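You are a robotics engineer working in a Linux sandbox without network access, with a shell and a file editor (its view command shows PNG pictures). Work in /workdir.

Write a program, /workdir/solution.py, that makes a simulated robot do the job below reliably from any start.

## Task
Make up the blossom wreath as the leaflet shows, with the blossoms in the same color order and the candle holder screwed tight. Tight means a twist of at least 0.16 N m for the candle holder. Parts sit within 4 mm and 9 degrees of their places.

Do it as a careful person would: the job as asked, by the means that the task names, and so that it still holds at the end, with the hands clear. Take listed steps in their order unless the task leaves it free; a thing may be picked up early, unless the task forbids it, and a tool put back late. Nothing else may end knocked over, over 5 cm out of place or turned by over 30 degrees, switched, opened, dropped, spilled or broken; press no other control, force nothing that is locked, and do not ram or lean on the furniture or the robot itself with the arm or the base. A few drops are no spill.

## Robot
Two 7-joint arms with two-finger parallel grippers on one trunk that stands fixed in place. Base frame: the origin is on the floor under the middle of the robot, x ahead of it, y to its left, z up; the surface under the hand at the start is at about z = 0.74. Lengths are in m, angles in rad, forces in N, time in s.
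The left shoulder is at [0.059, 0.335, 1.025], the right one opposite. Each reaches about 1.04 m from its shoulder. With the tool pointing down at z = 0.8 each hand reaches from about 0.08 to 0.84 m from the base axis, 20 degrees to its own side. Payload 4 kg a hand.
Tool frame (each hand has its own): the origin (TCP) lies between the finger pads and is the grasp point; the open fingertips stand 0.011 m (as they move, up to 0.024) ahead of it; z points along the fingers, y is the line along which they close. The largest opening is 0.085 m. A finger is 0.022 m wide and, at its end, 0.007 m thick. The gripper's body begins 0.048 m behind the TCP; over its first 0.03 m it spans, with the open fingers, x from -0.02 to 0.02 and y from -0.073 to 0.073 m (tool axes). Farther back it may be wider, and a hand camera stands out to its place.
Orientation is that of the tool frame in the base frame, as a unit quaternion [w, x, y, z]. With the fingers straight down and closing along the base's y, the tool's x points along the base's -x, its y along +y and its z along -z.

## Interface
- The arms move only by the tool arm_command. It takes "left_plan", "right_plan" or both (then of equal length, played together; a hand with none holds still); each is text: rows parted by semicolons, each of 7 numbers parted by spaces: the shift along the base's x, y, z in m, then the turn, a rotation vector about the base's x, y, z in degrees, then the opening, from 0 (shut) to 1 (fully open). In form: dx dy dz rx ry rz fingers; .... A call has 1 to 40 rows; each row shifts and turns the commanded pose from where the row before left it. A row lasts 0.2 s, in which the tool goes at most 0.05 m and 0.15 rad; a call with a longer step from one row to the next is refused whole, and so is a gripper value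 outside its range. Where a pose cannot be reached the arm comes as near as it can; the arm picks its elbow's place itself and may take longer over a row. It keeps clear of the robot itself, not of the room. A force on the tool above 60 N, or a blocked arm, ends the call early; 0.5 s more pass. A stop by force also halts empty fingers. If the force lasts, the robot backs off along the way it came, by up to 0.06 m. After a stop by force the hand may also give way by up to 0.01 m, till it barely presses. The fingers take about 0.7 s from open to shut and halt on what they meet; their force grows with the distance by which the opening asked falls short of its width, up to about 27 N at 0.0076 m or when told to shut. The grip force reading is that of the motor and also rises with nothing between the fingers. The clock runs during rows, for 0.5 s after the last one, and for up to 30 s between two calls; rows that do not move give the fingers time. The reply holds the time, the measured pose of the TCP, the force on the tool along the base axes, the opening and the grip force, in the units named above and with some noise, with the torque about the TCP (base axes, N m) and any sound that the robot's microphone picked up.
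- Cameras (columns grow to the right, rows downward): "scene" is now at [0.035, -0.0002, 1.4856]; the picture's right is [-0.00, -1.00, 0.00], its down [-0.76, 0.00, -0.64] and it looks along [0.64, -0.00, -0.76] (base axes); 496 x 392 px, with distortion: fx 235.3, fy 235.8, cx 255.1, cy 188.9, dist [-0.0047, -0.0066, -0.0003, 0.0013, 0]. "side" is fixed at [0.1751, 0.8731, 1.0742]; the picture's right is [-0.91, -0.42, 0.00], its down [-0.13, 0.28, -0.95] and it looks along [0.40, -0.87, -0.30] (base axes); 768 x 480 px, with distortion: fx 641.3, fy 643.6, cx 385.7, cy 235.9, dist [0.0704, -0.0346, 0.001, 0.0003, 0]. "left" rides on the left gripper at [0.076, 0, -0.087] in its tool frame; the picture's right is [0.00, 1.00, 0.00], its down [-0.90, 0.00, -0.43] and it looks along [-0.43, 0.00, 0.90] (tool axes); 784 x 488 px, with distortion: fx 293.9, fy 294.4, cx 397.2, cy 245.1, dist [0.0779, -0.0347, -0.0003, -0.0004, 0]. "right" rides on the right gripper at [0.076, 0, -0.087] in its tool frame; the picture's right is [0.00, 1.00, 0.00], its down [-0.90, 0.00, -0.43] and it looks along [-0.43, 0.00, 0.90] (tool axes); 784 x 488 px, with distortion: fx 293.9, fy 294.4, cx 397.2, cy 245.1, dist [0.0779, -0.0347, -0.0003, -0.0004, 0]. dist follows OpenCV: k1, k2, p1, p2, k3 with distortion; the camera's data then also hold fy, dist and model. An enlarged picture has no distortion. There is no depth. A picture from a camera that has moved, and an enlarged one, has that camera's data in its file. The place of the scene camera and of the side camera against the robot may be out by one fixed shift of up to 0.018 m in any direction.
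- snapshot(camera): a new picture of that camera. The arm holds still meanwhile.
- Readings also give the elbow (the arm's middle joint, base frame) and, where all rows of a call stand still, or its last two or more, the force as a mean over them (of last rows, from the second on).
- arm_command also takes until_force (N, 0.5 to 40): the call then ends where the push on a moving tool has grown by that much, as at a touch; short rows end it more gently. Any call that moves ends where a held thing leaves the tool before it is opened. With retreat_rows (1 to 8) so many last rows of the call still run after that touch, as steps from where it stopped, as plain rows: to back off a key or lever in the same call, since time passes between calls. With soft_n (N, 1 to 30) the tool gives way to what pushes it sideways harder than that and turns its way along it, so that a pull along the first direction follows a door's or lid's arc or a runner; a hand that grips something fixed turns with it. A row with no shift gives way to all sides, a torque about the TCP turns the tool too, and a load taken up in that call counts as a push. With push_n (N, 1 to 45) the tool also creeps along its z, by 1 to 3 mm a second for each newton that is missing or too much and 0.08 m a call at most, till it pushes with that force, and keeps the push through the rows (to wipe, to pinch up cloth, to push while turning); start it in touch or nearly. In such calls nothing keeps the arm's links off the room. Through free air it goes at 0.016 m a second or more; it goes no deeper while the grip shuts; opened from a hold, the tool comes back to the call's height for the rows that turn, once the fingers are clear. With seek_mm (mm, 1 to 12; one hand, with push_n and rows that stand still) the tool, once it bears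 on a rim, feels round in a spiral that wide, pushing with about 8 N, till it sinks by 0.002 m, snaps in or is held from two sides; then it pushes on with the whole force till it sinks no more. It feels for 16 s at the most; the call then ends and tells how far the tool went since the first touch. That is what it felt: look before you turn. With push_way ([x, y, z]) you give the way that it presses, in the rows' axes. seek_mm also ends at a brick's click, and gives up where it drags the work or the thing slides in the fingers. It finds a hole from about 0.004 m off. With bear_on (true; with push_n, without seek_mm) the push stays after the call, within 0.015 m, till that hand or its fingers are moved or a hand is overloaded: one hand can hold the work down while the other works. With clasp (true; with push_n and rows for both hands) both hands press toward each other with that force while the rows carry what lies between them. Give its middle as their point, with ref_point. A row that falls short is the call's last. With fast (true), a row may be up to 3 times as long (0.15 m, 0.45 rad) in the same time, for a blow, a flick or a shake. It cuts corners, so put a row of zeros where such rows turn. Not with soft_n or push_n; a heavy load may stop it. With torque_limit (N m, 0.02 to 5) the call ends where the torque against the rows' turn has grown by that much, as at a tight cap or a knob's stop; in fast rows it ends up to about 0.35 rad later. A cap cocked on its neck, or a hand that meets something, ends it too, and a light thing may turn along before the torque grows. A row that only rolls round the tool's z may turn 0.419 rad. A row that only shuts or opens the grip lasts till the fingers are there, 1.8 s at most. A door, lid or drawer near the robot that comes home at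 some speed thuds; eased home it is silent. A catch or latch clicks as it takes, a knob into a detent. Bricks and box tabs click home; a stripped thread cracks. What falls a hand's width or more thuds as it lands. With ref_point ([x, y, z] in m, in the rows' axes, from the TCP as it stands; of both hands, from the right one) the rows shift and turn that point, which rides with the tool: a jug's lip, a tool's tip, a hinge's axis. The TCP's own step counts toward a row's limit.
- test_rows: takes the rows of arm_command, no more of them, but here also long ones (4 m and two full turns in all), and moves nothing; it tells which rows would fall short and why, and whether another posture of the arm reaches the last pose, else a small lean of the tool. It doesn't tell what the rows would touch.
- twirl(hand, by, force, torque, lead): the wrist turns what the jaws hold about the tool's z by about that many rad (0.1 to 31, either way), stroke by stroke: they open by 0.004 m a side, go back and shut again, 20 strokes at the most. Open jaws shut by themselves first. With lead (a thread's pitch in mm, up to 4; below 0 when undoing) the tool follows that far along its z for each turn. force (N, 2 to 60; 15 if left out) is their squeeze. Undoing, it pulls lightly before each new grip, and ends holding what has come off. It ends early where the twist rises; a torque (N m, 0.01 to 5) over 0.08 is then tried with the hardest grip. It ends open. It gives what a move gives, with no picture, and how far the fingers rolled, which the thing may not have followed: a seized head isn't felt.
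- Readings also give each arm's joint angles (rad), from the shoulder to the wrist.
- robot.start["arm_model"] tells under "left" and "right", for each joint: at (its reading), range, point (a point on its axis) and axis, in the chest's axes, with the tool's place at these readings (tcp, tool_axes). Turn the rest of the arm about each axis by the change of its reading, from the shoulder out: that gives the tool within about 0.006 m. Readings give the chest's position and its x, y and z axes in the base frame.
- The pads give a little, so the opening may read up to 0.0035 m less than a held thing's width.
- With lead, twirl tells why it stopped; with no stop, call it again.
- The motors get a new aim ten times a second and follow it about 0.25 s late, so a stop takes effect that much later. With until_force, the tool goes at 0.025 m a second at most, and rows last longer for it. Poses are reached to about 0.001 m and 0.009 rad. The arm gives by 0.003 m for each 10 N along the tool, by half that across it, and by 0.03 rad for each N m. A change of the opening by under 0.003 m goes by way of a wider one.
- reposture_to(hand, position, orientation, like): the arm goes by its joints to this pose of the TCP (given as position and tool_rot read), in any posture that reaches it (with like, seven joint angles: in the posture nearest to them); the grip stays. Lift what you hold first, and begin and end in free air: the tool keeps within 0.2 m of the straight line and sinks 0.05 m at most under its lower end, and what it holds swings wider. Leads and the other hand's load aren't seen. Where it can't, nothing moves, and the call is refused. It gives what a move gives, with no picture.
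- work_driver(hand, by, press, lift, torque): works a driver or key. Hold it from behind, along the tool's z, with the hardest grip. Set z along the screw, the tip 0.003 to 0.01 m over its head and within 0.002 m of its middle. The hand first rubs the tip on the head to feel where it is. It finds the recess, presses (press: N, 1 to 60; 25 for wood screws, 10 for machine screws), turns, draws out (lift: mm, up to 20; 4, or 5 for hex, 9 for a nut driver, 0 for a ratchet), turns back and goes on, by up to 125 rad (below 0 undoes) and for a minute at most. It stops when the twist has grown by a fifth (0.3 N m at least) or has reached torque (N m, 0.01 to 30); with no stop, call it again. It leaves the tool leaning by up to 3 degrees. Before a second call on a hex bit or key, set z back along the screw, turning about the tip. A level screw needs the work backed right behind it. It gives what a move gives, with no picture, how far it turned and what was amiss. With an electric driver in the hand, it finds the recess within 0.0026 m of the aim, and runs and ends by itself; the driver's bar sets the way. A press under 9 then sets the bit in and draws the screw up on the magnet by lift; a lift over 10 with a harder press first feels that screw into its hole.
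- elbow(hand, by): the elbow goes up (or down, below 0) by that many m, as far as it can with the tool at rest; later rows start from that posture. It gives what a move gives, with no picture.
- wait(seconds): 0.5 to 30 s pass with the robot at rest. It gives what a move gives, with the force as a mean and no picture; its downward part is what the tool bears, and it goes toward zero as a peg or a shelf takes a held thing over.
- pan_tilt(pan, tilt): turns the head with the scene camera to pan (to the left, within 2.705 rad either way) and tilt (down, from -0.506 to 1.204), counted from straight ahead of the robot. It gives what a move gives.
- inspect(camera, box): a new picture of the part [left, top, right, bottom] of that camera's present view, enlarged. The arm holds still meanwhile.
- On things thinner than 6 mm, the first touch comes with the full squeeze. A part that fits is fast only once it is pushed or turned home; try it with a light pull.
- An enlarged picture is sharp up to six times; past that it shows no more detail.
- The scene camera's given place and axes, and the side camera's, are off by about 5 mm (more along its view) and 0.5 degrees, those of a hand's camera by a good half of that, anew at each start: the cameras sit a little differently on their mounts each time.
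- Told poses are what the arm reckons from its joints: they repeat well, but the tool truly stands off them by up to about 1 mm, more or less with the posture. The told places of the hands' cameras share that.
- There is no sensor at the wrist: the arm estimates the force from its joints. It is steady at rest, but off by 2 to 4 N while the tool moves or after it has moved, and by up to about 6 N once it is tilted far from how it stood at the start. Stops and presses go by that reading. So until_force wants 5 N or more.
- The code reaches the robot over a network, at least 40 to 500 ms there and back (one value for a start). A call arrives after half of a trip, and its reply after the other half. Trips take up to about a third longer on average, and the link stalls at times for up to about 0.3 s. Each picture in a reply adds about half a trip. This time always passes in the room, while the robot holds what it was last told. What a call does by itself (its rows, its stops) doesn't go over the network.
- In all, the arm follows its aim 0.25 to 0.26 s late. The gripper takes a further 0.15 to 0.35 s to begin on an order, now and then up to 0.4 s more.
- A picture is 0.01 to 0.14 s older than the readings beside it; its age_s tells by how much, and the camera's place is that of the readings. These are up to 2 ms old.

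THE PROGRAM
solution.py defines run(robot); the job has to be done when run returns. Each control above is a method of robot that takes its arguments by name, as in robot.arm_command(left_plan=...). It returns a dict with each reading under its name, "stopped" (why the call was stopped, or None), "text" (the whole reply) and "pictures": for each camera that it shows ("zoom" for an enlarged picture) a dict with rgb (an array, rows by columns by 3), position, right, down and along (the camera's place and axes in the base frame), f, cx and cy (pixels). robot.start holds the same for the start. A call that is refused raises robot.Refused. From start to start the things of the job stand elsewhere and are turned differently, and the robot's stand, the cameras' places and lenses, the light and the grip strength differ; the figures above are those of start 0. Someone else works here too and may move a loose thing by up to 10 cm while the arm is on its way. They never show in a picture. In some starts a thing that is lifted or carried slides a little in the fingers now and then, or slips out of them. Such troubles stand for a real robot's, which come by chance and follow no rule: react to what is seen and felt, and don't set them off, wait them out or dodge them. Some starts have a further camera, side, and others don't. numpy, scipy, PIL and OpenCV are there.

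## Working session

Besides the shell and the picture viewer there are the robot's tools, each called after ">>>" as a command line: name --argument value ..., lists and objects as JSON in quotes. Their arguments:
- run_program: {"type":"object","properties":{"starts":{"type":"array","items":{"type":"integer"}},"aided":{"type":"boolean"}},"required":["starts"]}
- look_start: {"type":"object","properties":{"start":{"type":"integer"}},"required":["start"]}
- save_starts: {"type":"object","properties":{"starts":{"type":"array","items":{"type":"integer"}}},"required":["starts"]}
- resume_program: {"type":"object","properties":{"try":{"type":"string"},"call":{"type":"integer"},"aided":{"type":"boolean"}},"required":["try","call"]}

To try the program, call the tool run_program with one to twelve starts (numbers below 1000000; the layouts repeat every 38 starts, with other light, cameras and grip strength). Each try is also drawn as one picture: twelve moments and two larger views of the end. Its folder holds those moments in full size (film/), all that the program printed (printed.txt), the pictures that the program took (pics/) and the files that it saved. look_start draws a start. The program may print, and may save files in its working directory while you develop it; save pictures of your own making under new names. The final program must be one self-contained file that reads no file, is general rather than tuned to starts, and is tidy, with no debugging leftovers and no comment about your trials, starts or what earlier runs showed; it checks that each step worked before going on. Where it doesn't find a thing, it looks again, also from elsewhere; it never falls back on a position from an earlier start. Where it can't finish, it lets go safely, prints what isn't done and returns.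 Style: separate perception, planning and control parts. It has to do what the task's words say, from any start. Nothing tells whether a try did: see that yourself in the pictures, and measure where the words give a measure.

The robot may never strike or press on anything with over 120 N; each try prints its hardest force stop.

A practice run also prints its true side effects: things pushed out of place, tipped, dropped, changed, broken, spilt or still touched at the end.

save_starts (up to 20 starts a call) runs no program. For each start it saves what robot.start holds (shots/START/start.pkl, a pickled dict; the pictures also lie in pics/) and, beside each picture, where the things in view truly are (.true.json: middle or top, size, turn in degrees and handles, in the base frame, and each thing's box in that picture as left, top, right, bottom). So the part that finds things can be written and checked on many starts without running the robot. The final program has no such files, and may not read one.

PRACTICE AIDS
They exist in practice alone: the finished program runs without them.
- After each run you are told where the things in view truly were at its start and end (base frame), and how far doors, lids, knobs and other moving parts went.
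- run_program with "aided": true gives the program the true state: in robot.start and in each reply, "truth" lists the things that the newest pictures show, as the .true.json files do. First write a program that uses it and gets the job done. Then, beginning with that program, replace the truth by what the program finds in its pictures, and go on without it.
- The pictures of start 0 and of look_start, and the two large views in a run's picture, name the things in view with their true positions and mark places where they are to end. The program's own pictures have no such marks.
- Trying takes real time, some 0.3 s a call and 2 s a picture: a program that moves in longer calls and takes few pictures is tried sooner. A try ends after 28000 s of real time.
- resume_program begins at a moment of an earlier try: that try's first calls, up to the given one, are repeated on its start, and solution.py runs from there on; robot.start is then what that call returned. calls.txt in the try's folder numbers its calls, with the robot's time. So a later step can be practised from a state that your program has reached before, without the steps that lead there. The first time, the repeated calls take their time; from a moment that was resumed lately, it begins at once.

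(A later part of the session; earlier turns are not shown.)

>>> run_program --starts '[3,4,5,6,7,8,9,10,11]' --aided true

```text
start 3: the program ran to its end; ended at 62 s after 45 calls; force stops 0; side effects: none; picture: runs/008_start3/film.png
truly, at the start (base frame, m): wreath base middle [0.415, 0.0, 0.764], turned -90.0 degrees; ring quarter middle [0.244, 0.39, 0.757], turned -167.0 degrees; ring quarter middle [0.364, 0.325, 0.757], turned 0.0 degrees; ring quarter middle [0.44, 0.325, 0.757], turned 0.0 degrees; ring quarter middle [0.516, 0.325, 0.757], turned 0.0 degrees; blossom pick middle [0.255, -0.203, 0.772], turned 2.0 degrees; leaf pick middle [0.281, -0.293, 0.769], turned -61.0 degrees; blossom pick middle [0.426, -0.4, 0.77], turned 35.0 degrees; blossom pick middle [0.554, -0.451, 0.762], turned 153.0 degrees; leaf pick middle [0.363, -0.204, 0.769], turned 26.0 degrees; blossom pick middle [0.44, -0.205, 0.772], turned 55.0 degrees; blossom pick middle [0.44, -0.29, 0.772], turned 84.0 degrees; leaf pick middle [0.519, -0.202, 0.769], turned 113.0 degrees; blossom pick middle [0.25, -0.416, 0.77], turned 4.0 degrees; blossom pick middle [0.331, -0.466, 0.762], turned -168.0 degrees; leaf pick middle [0.517, -0.291, 0.769], turned -160.0 degrees
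truly, at the end (base frame, m): wreath base middle [0.415, 0.0, 0.764], turned -90.0 degrees; ring quarter middle [0.244, 0.39, 0.757], turned -167.0 degrees; ring quarter middle [0.364, 0.325, 0.757], turned 0.0 degrees; ring quarter middle [0.44, 0.325, 0.757], turned 0.0 degrees; ring quarter middle [0.516, 0.325, 0.757], turned 0.0 degrees; blossom pick middle [0.255, -0.203, 0.772], turned 2.0 degrees; leaf pick middle [0.281, -0.293, 0.769], turned -61.0 degrees; blossom pick middle [0.426, -0.4, 0.77], turned 35.0 degrees; blossom pick middle [0.554, -0.451, 0.762], turned 153.0 degrees; leaf pick middle [0.363, -0.204, 0.769], turned 26.0 degrees; blossom pick middle [0.44, -0.205, 0.772], turned 55.0 degrees; blossom pick middle [0.44, -0.29, 0.772], turned 84.0 degrees; leaf pick middle [0.519, -0.202, 0.769], turned 113.0 degrees; blossom pick middle [0.25, -0.416, 0.77], turned 4.0 degrees; blossom pick middle [0.331, -0.466, 0.762], turned -168.0 degrees; leaf pick middle [0.517, -0.291, 0.769], turned -160.0 degrees
CAL left [ 5.6  0.7 -4.5 -6.  -1.3  1.8] [4.154e-01 1.000e-04 7.619e-01] [-0.   -0.04  0.02] [0.79, 0.77, 0.8, 0.79]
short None [ 0.00158165  0.00185424 -0.00070954]
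CAL right [-2.2  2.9  6.8 -2.2 -2.4  0.7] [4.150e-01 3.000e-04 7.618e-01] [-0.   -0.01  0.04] [0.81, 0.78, 0.79, 0.8]
short None [ 0.00138507  0.00222033 -0.00018152]
short None [ 0.00078507  0.00232033 -0.00048152]
short None [ 0.00098507  0.00202033 -0.00018152]
short None [ 0.00098507  0.00272033 -0.00078152]
short None [ 0.00128507  0.00182033 -0.00048152]
short None [0.00118507 0.00252033 0.00011848]
short None [ 0.0006      0.00217285 -0.0005    ]

start 4: the program ran to its end; ended at 68 s after 45 calls; force stops 0; side effects: none; picture: runs/008_start4/film.png
truly, at the start (base frame, m): wreath base middle [0.465, -0.05, 0.764], turned -90.0 degrees; ring quarter middle [0.338, 0.275, 0.757], turned 0.0 degrees; ring quarter middle [0.414, 0.275, 0.757], turned 0.0 degrees; ring quarter middle [0.49, 0.275, 0.757], turned 0.0 degrees; ring quarter middle [0.566, 0.275, 0.757], turned 0.0 degrees; blossom pick middle [0.286, -0.123, 0.77], turned -174.0 degrees; leaf pick middle [0.31, -0.358, 0.767], turned 34.0 degrees; blossom pick middle [0.43, -0.504, 0.762], turned -104.0 degrees; blossom pick middle [0.527, -0.521, 0.762], turned -34.0 degrees; leaf pick middle [0.413, -0.254, 0.769], turned 26.0 degrees; blossom pick middle [0.49, -0.255, 0.772], turned 55.0 degrees; blossom pick middle [0.49, -0.34, 0.772], turned 84.0 degrees; leaf pick middle [0.569, -0.252, 0.769], turned 113.0 degrees; blossom pick middle [0.305, -0.508, 0.762], turned -115.0 degrees; blossom pick middle [0.49, -0.425, 0.772], turned 171.0 degrees; leaf pick middle [0.567, -0.341, 0.769], turned -160.0 degrees
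truly, at the end (base frame, m): wreath base middle [0.465, -0.05, 0.764], turned -90.0 degrees; ring quarter middle [0.338, 0.275, 0.757], turned 0.0 degrees; ring quarter middle [0.414, 0.275, 0.757], turned 0.0 degrees; ring quarter middle [0.49, 0.275, 0.757], turned 0.0 degrees; ring quarter middle [0.566, 0.275, 0.757], turned 0.0 degrees; blossom pick middle [0.286, -0.123, 0.77], turned -174.0 degrees; leaf pick middle [0.31, -0.358, 0.767], turned 34.0 degrees; blossom pick middle [0.43, -0.504, 0.762], turned -104.0 degrees; blossom pick middle [0.527, -0.521, 0.762], turned -34.0 degrees; leaf pick middle [0.413, -0.254, 0.769], turned 26.0 degrees; blossom pick middle [0.49, -0.255, 0.772], turned 55.0 degrees; blossom pick middle [0.49, -0.34, 0.772], turned 84.0 degrees; leaf pick middle [0.569, -0.252, 0.769], turned 113.0 degrees; blossom pick middle [0.305, -0.508, 0.762], turned -115.0 degrees; blossom pick middle [0.49, -0.425, 0.772], turned 171.0 degrees; leaf pick middle [0.567, -0.341, 0.769], turned -160.0 degrees
CAL left [-1.3  2.8 -1.3 -0.4  1.1 -2.4] [ 0.4651 -0.05    0.7617] [0.05 0.02 0.1 ] [0.83, 0.82, 0.84, 0.82]
short None [ 0.00106803  0.00167476 -0.00079685]
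short None [ 0.00138526  0.00152497 -0.00023386]
short None [ 0.00152804  0.00105201 -0.00108502]
CAL right [ 0.5 -1.5  1.  -5.1 -2.9 -2. ] [ 0.4649 -0.0489  0.7619] [ 0.01 -0.09  0.21] [0.76, 0.72, 0.73, 0.74]

start 5: the program ran to its end; ended at 63 s after 46 calls; force stops 0; side effects: none; picture: runs/008_start5/film.png
truly, at the start (base frame, m): wreath base middle [0.465, -0.05, 0.764], turned -90.0 degrees; ring quarter middle [0.338, 0.275, 0.757], turned 0.0 degrees; ring quarter middle [0.414, 0.275, 0.757], turned 0.0 degrees; ring quarter middle [0.49, 0.275, 0.757], turned 0.0 degrees; ring quarter middle [0.577, 0.308, 0.757], turned 2.0 degrees; blossom pick middle [0.278, -0.228, 0.762], turned -114.0 degrees; leaf pick middle [0.458, -0.524, 0.759], turned -70.0 degrees; blossom pick middle [0.311, -0.379, 0.77], turned 128.0 degrees; blossom pick middle [0.57, -0.425, 0.772], turned -3.0 degrees; leaf pick middle [0.413, -0.254, 0.769], turned 26.0 degrees; blossom pick middle [0.49, -0.255, 0.772], turned 55.0 degrees; blossom pick middle [0.66, -0.308, 0.762], turned -115.0 degrees; leaf pick middle [0.569, -0.252, 0.769], turned 113.0 degrees; blossom pick middle [0.319, -0.469, 0.77], turned 59.0 degrees; blossom pick middle [0.609, -0.501, 0.762], turned -69.0 degrees; leaf pick middle [0.567, -0.341, 0.769], turned -160.0 degrees
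truly, at the end (base frame, m): wreath base middle [0.465, -0.05, 0.764], turned -90.0 degrees; ring quarter middle [0.338, 0.275, 0.757], turned 0.0 degrees; ring quarter middle [0.414, 0.275, 0.757], turned 0.0 degrees; ring quarter middle [0.49, 0.275, 0.757], turned 0.0 degrees; ring quarter middle [0.577, 0.308, 0.757], turned 2.0 degrees; blossom pick middle [0.278, -0.228, 0.762], turned -114.0 degrees; leaf pick middle [0.458, -0.524, 0.759], turned -70.0 degrees; blossom pick middle [0.311, -0.379, 0.77], turned 128.0 degrees; blossom pick middle [0.57, -0.425, 0.772], turned -3.0 degrees; leaf pick middle [0.413, -0.254, 0.769], turned 26.0 degrees; blossom pick middle [0.49, -0.255, 0.772], turned 55.0 degrees; blossom pick middle [0.66, -0.308, 0.762], turned -115.0 degrees; leaf pick middle [0.569, -0.252, 0.769], turned 113.0 degrees; blossom pick middle [0.319, -0.469, 0.77], turned 59.0 degrees; blossom pick middle [0.609, -0.501, 0.762], turned -69.0 degrees; leaf pick middle [0.567, -0.341, 0.769], turned -160.0 degrees
CAL left [ 0.9  1.   1.3 -4.8  6.5 -0.9] [ 0.4645 -0.0493  0.7619] [0.12 0.04 0.08] [0.84, 0.84, 0.84, 0.82]
reposture right [ 0.46821623 -0.05114907  0.96620486] [4.30189957e-06] [ 1.682 -0.424  1.702  1.703  0.426  1.4    1.527] [[ 5.96574857e-01  5.02640496e-01  0.00000000e+00  1.45195976e+00
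  -2.15094978e-05  1.18713156e+00  2.36989127e+00]]
CAL right [ 0.5 -1.1 -0.8 -3.4 -2.3 -4.9] [ 0.4648 -0.0503  0.7631] [-0.    0.04 -0.06] [0.84, 0.81, 0.8, 0.82]

start 6: the program ran to its end; ended at 64 s after 45 calls; force stops 0; side effects: none; picture: runs/008_start6/film.png
truly, at the start (base frame, m): wreath base middle [0.475, -0.047, 0.764], turned -90.0 degrees; ring quarter middle [0.338, 0.275, 0.757], turned 0.0 degrees; ring quarter middle [0.414, 0.275, 0.757], turned 0.0 degrees; ring quarter middle [0.49, 0.275, 0.757], turned 0.0 degrees; ring quarter middle [0.566, 0.275, 0.757], turned 0.0 degrees; blossom pick middle [0.336, -0.231, 0.763], turned -13.0 degrees; leaf pick middle [0.332, -0.343, 0.769], turned -61.0 degrees; blossom pick middle [0.41, -0.425, 0.772], turned -32.0 degrees; blossom pick middle [0.596, -0.503, 0.762], turned 44.0 degrees; leaf pick middle [0.413, -0.254, 0.769], turned 26.0 degrees; blossom pick middle [0.49, -0.255, 0.772], turned 55.0 degrees; blossom pick middle [0.47, -0.518, 0.762], turned -177.0 degrees; leaf pick middle [0.569, -0.252, 0.769], turned 113.0 degrees; blossom pick middle [0.314, -0.453, 0.77], turned 42.0 degrees; blossom pick middle [0.49, -0.425, 0.772], turned 171.0 degrees; leaf pick middle [0.594, -0.361, 0.765], turned 44.0 degrees
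truly, at the end (base frame, m): wreath base middle [0.475, -0.047, 0.764], turned -90.0 degrees; ring quarter middle [0.338, 0.275, 0.757], turned 0.0 degrees; ring quarter middle [0.414, 0.275, 0.757], turned 0.0 degrees; ring quarter middle [0.49, 0.275, 0.757], turned 0.0 degrees; ring quarter middle [0.566, 0.275, 0.757], turned 0.0 degrees; blossom pick middle [0.336, -0.231, 0.763], turned -13.0 degrees; leaf pick middle [0.332, -0.343, 0.769], turned -61.0 degrees; blossom pick middle [0.41, -0.425, 0.772], turned -32.0 degrees; blossom pick middle [0.596, -0.503, 0.762], turned 44.0 degrees; leaf pick middle [0.413, -0.254, 0.769], turned 26.0 degrees; blossom pick middle [0.49, -0.255, 0.772], turned 55.0 degrees; blossom pick middle [0.47, -0.518, 0.762], turned -177.0 degrees; leaf pick middle [0.569, -0.252, 0.769], turned 113.0 degrees; blossom pick middle [0.314, -0.453, 0.77], turned 42.0 degrees; blossom pick middle [0.49, -0.425, 0.772], turned 171.0 degrees; leaf pick middle [0.594, -0.361, 0.765], turned 44.0 degrees
CAL left [ 1.1  0.8 -3.   0.1  5.3 -0.7] [ 0.4748 -0.0469  0.7621] [ 0.02 -0.01  0.16] [0.82, 0.81, 0.83, 0.83]
CAL right [ 0.1  3.7  5.3  0.5 -4.3 -5.1] [ 0.4752 -0.0472  0.7626] [-0.05 -0.01  0.22] [0.8, 0.76, 0.76, 0.79]
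short None [-2.29793485e-03 -6.52868959e-05  8.09527071e-04]
short None [-0.00239793 -0.00036529  0.00020953]
short None [-0.00189793 -0.00046529  0.00050953]
short None [-0.00199793 -0.00026529  0.00030953]
short None [-0.0022     -0.00055225  0.0003    ]

start 7: the program ran to its end; ended at 78 s after 45 calls; force stops 0; side effects: none; picture: runs/008_start7/film.png
truly, at the start (base frame, m): wreath base middle [0.565, 0.0, 0.764], turned -90.0 degrees; ring quarter middle [0.438, 0.325, 0.757], turned 0.0 degrees; ring quarter middle [0.514, 0.325, 0.757], turned 0.0 degrees; ring quarter middle [0.59, 0.325, 0.757], turned 0.0 degrees; ring quarter middle [0.666, 0.325, 0.757], turned 0.0 degrees; blossom pick middle [0.376, -0.169, 0.762], turned -102.0 degrees; leaf pick middle [0.432, -0.293, 0.769], turned -61.0 degrees; blossom pick middle [0.573, -0.472, 0.762], turned 13.0 degrees; blossom pick middle [0.702, -0.364, 0.77], turned -30.0 degrees; leaf pick middle [0.513, -0.204, 0.769], turned 26.0 degrees; blossom pick middle [0.59, -0.205, 0.772], turned 55.0 degrees; blossom pick middle [0.417, -0.47, 0.762], turned 113.0 degrees; leaf pick middle [0.669, -0.202, 0.769], turned 113.0 degrees; blossom pick middle [0.43, -0.375, 0.772], turned 142.0 degrees; blossom pick middle [0.586, -0.326, 0.77], turned -6.0 degrees; leaf pick middle [0.677, -0.476, 0.759], turned -130.0 degrees
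truly, at the end (base frame, m): wreath base middle [0.565, 0.0, 0.764], turned -90.0 degrees; ring quarter middle [0.438, 0.325, 0.757], turned 0.0 degrees; ring quarter middle [0.514, 0.325, 0.757], turned 0.0 degrees; ring quarter middle [0.59, 0.325, 0.757], turned 0.0 degrees; ring quarter middle [0.666, 0.325, 0.757], turned 0.0 degrees; blossom pick middle [0.376, -0.169, 0.762], turned -102.0 degrees; leaf pick middle [0.432, -0.293, 0.769], turned -61.0 degrees; blossom pick middle [0.573, -0.472, 0.762], turned 13.0 degrees; blossom pick middle [0.702, -0.364, 0.77], turned -30.0 degrees; leaf pick middle [0.513, -0.204, 0.769], turned 26.0 degrees; blossom pick middle [0.59, -0.205, 0.772], turned 55.0 degrees; blossom pick middle [0.417, -0.47, 0.762], turned 113.0 degrees; leaf pick middle [0.669, -0.202, 0.769], turned 113.0 degrees; blossom pick middle [0.43, -0.375, 0.772], turned 142.0 degrees; blossom pick middle [0.586, -0.326, 0.77], turned -6.0 degrees; leaf pick middle [0.677, -0.476, 0.759], turned -130.0 degrees
CAL left [-0.6  3.5  1.9 -5.5 -0.6  1.1] [0.5652 0.     0.7623] [-0.   -0.04  0.07] [0.84, 0.83, 0.85, 0.84]
CAL right [-1.5  2.  -2.  -2.3  0.2 -1.5] [5.641e-01 3.000e-04 7.623e-01] [-0.07  0.11  0.01] [0.83, 0.81, 0.81, 0.82]

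start 8: the program ran to its end; ended at 62 s after 45 calls; force stops 0; side effects: none; picture: runs/008_start8/film.png
truly, at the start (base frame, m): wreath base middle [0.465, -0.1, 0.764], turned -90.0 degrees; ring quarter middle [0.338, 0.225, 0.757], turned 0.0 degrees; ring quarter middle [0.414, 0.225, 0.757], turned 0.0 degrees; ring quarter middle [0.49, 0.225, 0.757], turned 0.0 degrees; ring quarter middle [0.566, 0.225, 0.757], turned 0.0 degrees; blossom pick middle [0.289, -0.041, 0.758], turned -97.0 degrees; leaf pick middle [0.302, -0.376, 0.767], turned -170.0 degrees; blossom pick middle [0.365, -0.561, 0.762], turned -131.0 degrees; blossom pick middle [0.589, -0.559, 0.762], turned -37.0 degrees; leaf pick middle [0.413, -0.304, 0.769], turned 26.0 degrees; blossom pick middle [0.49, -0.305, 0.772], turned 55.0 degrees; blossom pick middle [0.49, -0.39, 0.772], turned 84.0 degrees; leaf pick middle [0.569, -0.302, 0.769], turned 113.0 degrees; blossom pick middle [0.33, -0.475, 0.772], turned 142.0 degrees; blossom pick middle [0.445, -0.543, 0.762], turned -83.0 degrees; leaf pick middle [0.596, -0.401, 0.768], turned -100.0 degrees
truly, at the end (base frame, m): wreath base middle [0.465, -0.1, 0.764], turned -90.0 degrees; ring quarter middle [0.338, 0.225, 0.757], turned 0.0 degrees; ring quarter middle [0.414, 0.225, 0.757], turned 0.0 degrees; ring quarter middle [0.49, 0.225, 0.757], turned 0.0 degrees; ring quarter middle [0.566, 0.225, 0.757], turned 0.0 degrees; blossom pick middle [0.289, -0.041, 0.758], turned -97.0 degrees; leaf pick middle [0.302, -0.376, 0.767], turned -170.0 degrees; blossom pick middle [0.365, -0.561, 0.762], turned -131.0 degrees; blossom pick middle [0.589, -0.559, 0.762], turned -37.0 degrees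; leaf pick middle [0.413, -0.304, 0.769], turned 26.0 degrees; blossom pick middle [0.49, -0.305, 0.772], turned 55.0 degrees; blossom pick middle [0.49, -0.39, 0.772], turned 84.0 degrees; leaf pick middle [0.569, -0.302, 0.769], turned 113.0 degrees; blossom pick middle [0.33, -0.475, 0.772], turned 142.0 degrees; blossom pick middle [0.445, -0.543, 0.762], turned -83.0 degrees; leaf pick middle [0.596, -0.401, 0.768], turned -100.0 degrees
CAL left [-0.5 -1.5 -0.9 -4.4  0.4 -7.9] [ 0.4649 -0.0994  0.761 ] [-0.09  0.13  0.19] [0.87, 0.86, 0.87, 0.86]
short None [ 0.00028035  0.00196531 -0.00095434]
short None [ 0.00028035  0.00176531 -0.00145434]
CAL right [-0.4  0.7 -3.3 -4.8 -1.4  0.7] [ 0.465  -0.0999  0.7622] [-0.07 -0.    0.12] [0.8, 0.75, 0.77, 0.78]
short None [ 0.00162743 -0.00110512  0.00042899]

start 9: the program ran to its end; ended at 59 s after 45 calls; force stops 0; side effects: none; picture: runs/008_start9/film.png
truly, at the start (base frame, m): wreath base middle [0.515, 0.0, 0.764], turned -90.0 degrees; ring quarter middle [0.373, 0.331, 0.757], turned -178.0 degrees; ring quarter middle [0.464, 0.325, 0.757], turned 0.0 degrees; ring quarter middle [0.54, 0.325, 0.757], turned 0.0 degrees; ring quarter middle [0.616, 0.325, 0.757], turned 0.0 degrees; blossom pick middle [0.38, -0.205, 0.772], turned -90.0 degrees; leaf pick middle [0.382, -0.293, 0.769], turned -61.0 degrees; blossom pick middle [0.665, -0.453, 0.762], turned -1.0 degrees; blossom pick middle [0.62, -0.344, 0.77], turned 100.0 degrees; leaf pick middle [0.463, -0.204, 0.769], turned 26.0 degrees; blossom pick middle [0.329, -0.104, 0.762], turned 29.0 degrees; blossom pick middle [0.543, -0.319, 0.77], turned 7.0 degrees; leaf pick middle [0.619, -0.202, 0.769], turned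 113.0 degrees; blossom pick middle [0.332, -0.414, 0.762], turned 18.0 degrees; blossom pick middle [0.536, -0.455, 0.762], turned -76.0 degrees; leaf pick middle [0.711, -0.284, 0.759], turned 96.0 degrees
truly, at the end (base frame, m): wreath base middle [0.515, 0.0, 0.764], turned -90.0 degrees; ring quarter middle [0.373, 0.331, 0.757], turned -178.0 degrees; ring quarter middle [0.464, 0.325, 0.757], turned 0.0 degrees; ring quarter middle [0.54, 0.325, 0.757], turned 0.0 degrees; ring quarter middle [0.616, 0.325, 0.757], turned 0.0 degrees; blossom pick middle [0.38, -0.205, 0.772], turned -90.0 degrees; leaf pick middle [0.382, -0.293, 0.769], turned -61.0 degrees; blossom pick middle [0.665, -0.453, 0.762], turned -1.0 degrees; blossom pick middle [0.62, -0.344, 0.77], turned 100.0 degrees; leaf pick middle [0.463, -0.204, 0.769], turned 26.0 degrees; blossom pick middle [0.329, -0.104, 0.762], turned 29.0 degrees; blossom pick middle [0.543, -0.319, 0.77], turned 7.0 degrees; leaf pick middle [0.619, -0.202, 0.769], turned 113.0 degrees; blossom pick middle [0.332, -0.414, 0.762], turned 18.0 degrees; blossom pick middle [0.536, -0.455, 0.762], turned -76.0 degrees; leaf pick middle [0.711, -0.284, 0.759], turned 96.0 degrees
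CAL left [-4.1  0.3 -0.7 -1.1 -4.3  4.7] [ 0.515  -0.      0.7617] [ 0.05  0.   -0.03] [0.79, 0.78, 0.82, 0.8]
CAL right [-2.7  0.9  3.   0.3  1.7  0.3] [5.153e-01 7.000e-04 7.619e-01] [0.02 0.   0.02] [0.77, 0.74, 0.74, 0.75]

start 10: the program ran to its end; ended at 68 s after 45 calls; force stops 0; side effects: none; picture: runs/008_start10/film.png
truly, at the start (base frame, m): wreath base middle [0.515, 0.05, 0.764], turned -90.0 degrees; ring quarter middle [0.352, 0.397, 0.757], turned -179.0 degrees; ring quarter middle [0.464, 0.375, 0.757], turned 0.0 degrees; ring quarter middle [0.54, 0.375, 0.757], turned 0.0 degrees; ring quarter middle [0.616, 0.375, 0.757], turned 0.0 degrees; blossom pick middle [0.38, -0.155, 0.772], turned -90.0 degrees; leaf pick middle [0.382, -0.243, 0.769], turned -61.0 degrees; blossom pick middle [0.331, -0.338, 0.762], turned 105.0 degrees; blossom pick middle [0.663, -0.413, 0.762], turned -112.0 degrees; leaf pick middle [0.463, -0.154, 0.769], turned 26.0 degrees; blossom pick middle [0.54, -0.155, 0.772], turned 55.0 degrees; blossom pick middle [0.54, -0.24, 0.772], turned 84.0 degrees; leaf pick middle [0.619, -0.152, 0.769], turned 113.0 degrees; blossom pick middle [0.509, -0.419, 0.762], turned -147.0 degrees; blossom pick middle [0.423, -0.418, 0.762], turned -13.0 degrees; leaf pick middle [0.663, -0.298, 0.764], turned -148.0 degrees
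truly, at the end (base frame, m): wreath base middle [0.515, 0.05, 0.764], turned -90.0 degrees; ring quarter middle [0.352, 0.397, 0.757], turned -179.0 degrees; ring quarter middle [0.464, 0.375, 0.757], turned 0.0 degrees; ring quarter middle [0.54, 0.375, 0.757], turned 0.0 degrees; ring quarter middle [0.616, 0.375, 0.757], turned 0.0 degrees; blossom pick middle [0.38, -0.155, 0.772], turned -90.0 degrees; leaf pick middle [0.382, -0.243, 0.769], turned -61.0 degrees; blossom pick middle [0.331, -0.338, 0.762], turned 105.0 degrees; blossom pick middle [0.663, -0.413, 0.762], turned -112.0 degrees; leaf pick middle [0.463, -0.154, 0.769], turned 26.0 degrees; blossom pick middle [0.54, -0.155, 0.772], turned 55.0 degrees; blossom pick middle [0.54, -0.24, 0.772], turned 84.0 degrees; leaf pick middle [0.619, -0.152, 0.769], turned 113.0 degrees; blossom pick middle [0.509, -0.419, 0.762], turned -147.0 degrees; blossom pick middle [0.423, -0.418, 0.762], turned -13.0 degrees; leaf pick middle [0.663, -0.298, 0.764], turned -148.0 degrees
CAL left [ 3.7  3.3 -2.3  1.   0.3  0.8] [0.5141 0.0496 0.7622] [ 0.05  0.11 -0.04] [0.81, 0.81, 0.83, 0.82]
CAL right [ 1.   0.2 -1.4  1.2 -4.3 -2.1] [0.5151 0.0499 0.7622] [-0.05 -0.    0.01] [0.85, 0.82, 0.81, 0.83]
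short None [-0.0015787   0.00025419 -0.00134224]
short None [-0.0016787  -0.00024581 -0.00114224]
short None [-0.0018787  -0.00044581 -0.00114224]
short None [-0.0018787  -0.00014581 -0.00204224]
short None [-0.0018787   0.00065419 -0.00174224]

start 11: the program ran to its end; ended at 62 s after 45 calls; force stops 0; side effects: none; picture: runs/008_start11/film.png
truly, at the start (base frame, m): wreath base middle [0.565, 0.1, 0.764], turned -90.0 degrees; ring quarter middle [0.438, 0.425, 0.757], turned 0.0 degrees; ring quarter middle [0.514, 0.425, 0.757], turned 0.0 degrees; ring quarter middle [0.59, 0.425, 0.757], turned 0.0 degrees; ring quarter middle [0.666, 0.425, 0.757], turned 0.0 degrees; blossom pick middle [0.401, -0.105, 0.77], turned 58.0 degrees; leaf pick middle [0.378, -0.017, 0.759], turned -170.0 degrees; blossom pick middle [0.378, -0.358, 0.762], turned 89.0 degrees; blossom pick middle [0.675, -0.37, 0.762], turned -121.0 degrees; leaf pick middle [0.513, -0.104, 0.769], turned 26.0 degrees; blossom pick middle [0.59, -0.105, 0.772], turned 55.0 degrees; blossom pick middle [0.59, -0.373, 0.762], turned 10.0 degrees; leaf pick middle [0.669, -0.102, 0.769], turned 113.0 degrees; blossom pick middle [0.375, -0.203, 0.762], turned 47.0 degrees; blossom pick middle [0.664, -0.259, 0.771], turned 111.0 degrees; leaf pick middle [0.773, -0.17, 0.759], turned 62.0 degrees
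truly, at the end (base frame, m): wreath base middle [0.565, 0.1, 0.764], turned -90.0 degrees; ring quarter middle [0.438, 0.425, 0.757], turned 0.0 degrees; ring quarter middle [0.514, 0.425, 0.757], turned 0.0 degrees; ring quarter middle [0.59, 0.425, 0.757], turned 0.0 degrees; ring quarter middle [0.666, 0.425, 0.757], turned 0.0 degrees; blossom pick middle [0.401, -0.105, 0.77], turned 58.0 degrees; leaf pick middle [0.378, -0.017, 0.759], turned -170.0 degrees; blossom pick middle [0.378, -0.358, 0.762], turned 89.0 degrees; blossom pick middle [0.675, -0.37, 0.762], turned -121.0 degrees; leaf pick middle [0.513, -0.104, 0.769], turned 26.0 degrees; blossom pick middle [0.59, -0.105, 0.772], turned 55.0 degrees; blossom pick middle [0.59, -0.373, 0.762], turned 10.0 degrees; leaf pick middle [0.669, -0.102, 0.769], turned 113.0 degrees; blossom pick middle [0.375, -0.203, 0.762], turned 47.0 degrees; blossom pick middle [0.664, -0.259, 0.771], turned 111.0 degrees; leaf pick middle [0.773, -0.17, 0.759], turned 62.0 degrees
CAL left [ 3.  -0.5 -2.6  2.4 -4.4  2.3] [0.565  0.1007 0.7631] [ 0.08 -0.02 -0.03] [0.74, 0.72, 0.76, 0.74]
CAL right [ 0.6 -0.7  2.6 -1.9  7.1  0.6] [0.5653 0.1006 0.7626] [-0.06 -0.08  0.1 ] [0.76, 0.73, 0.73, 0.74]
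```

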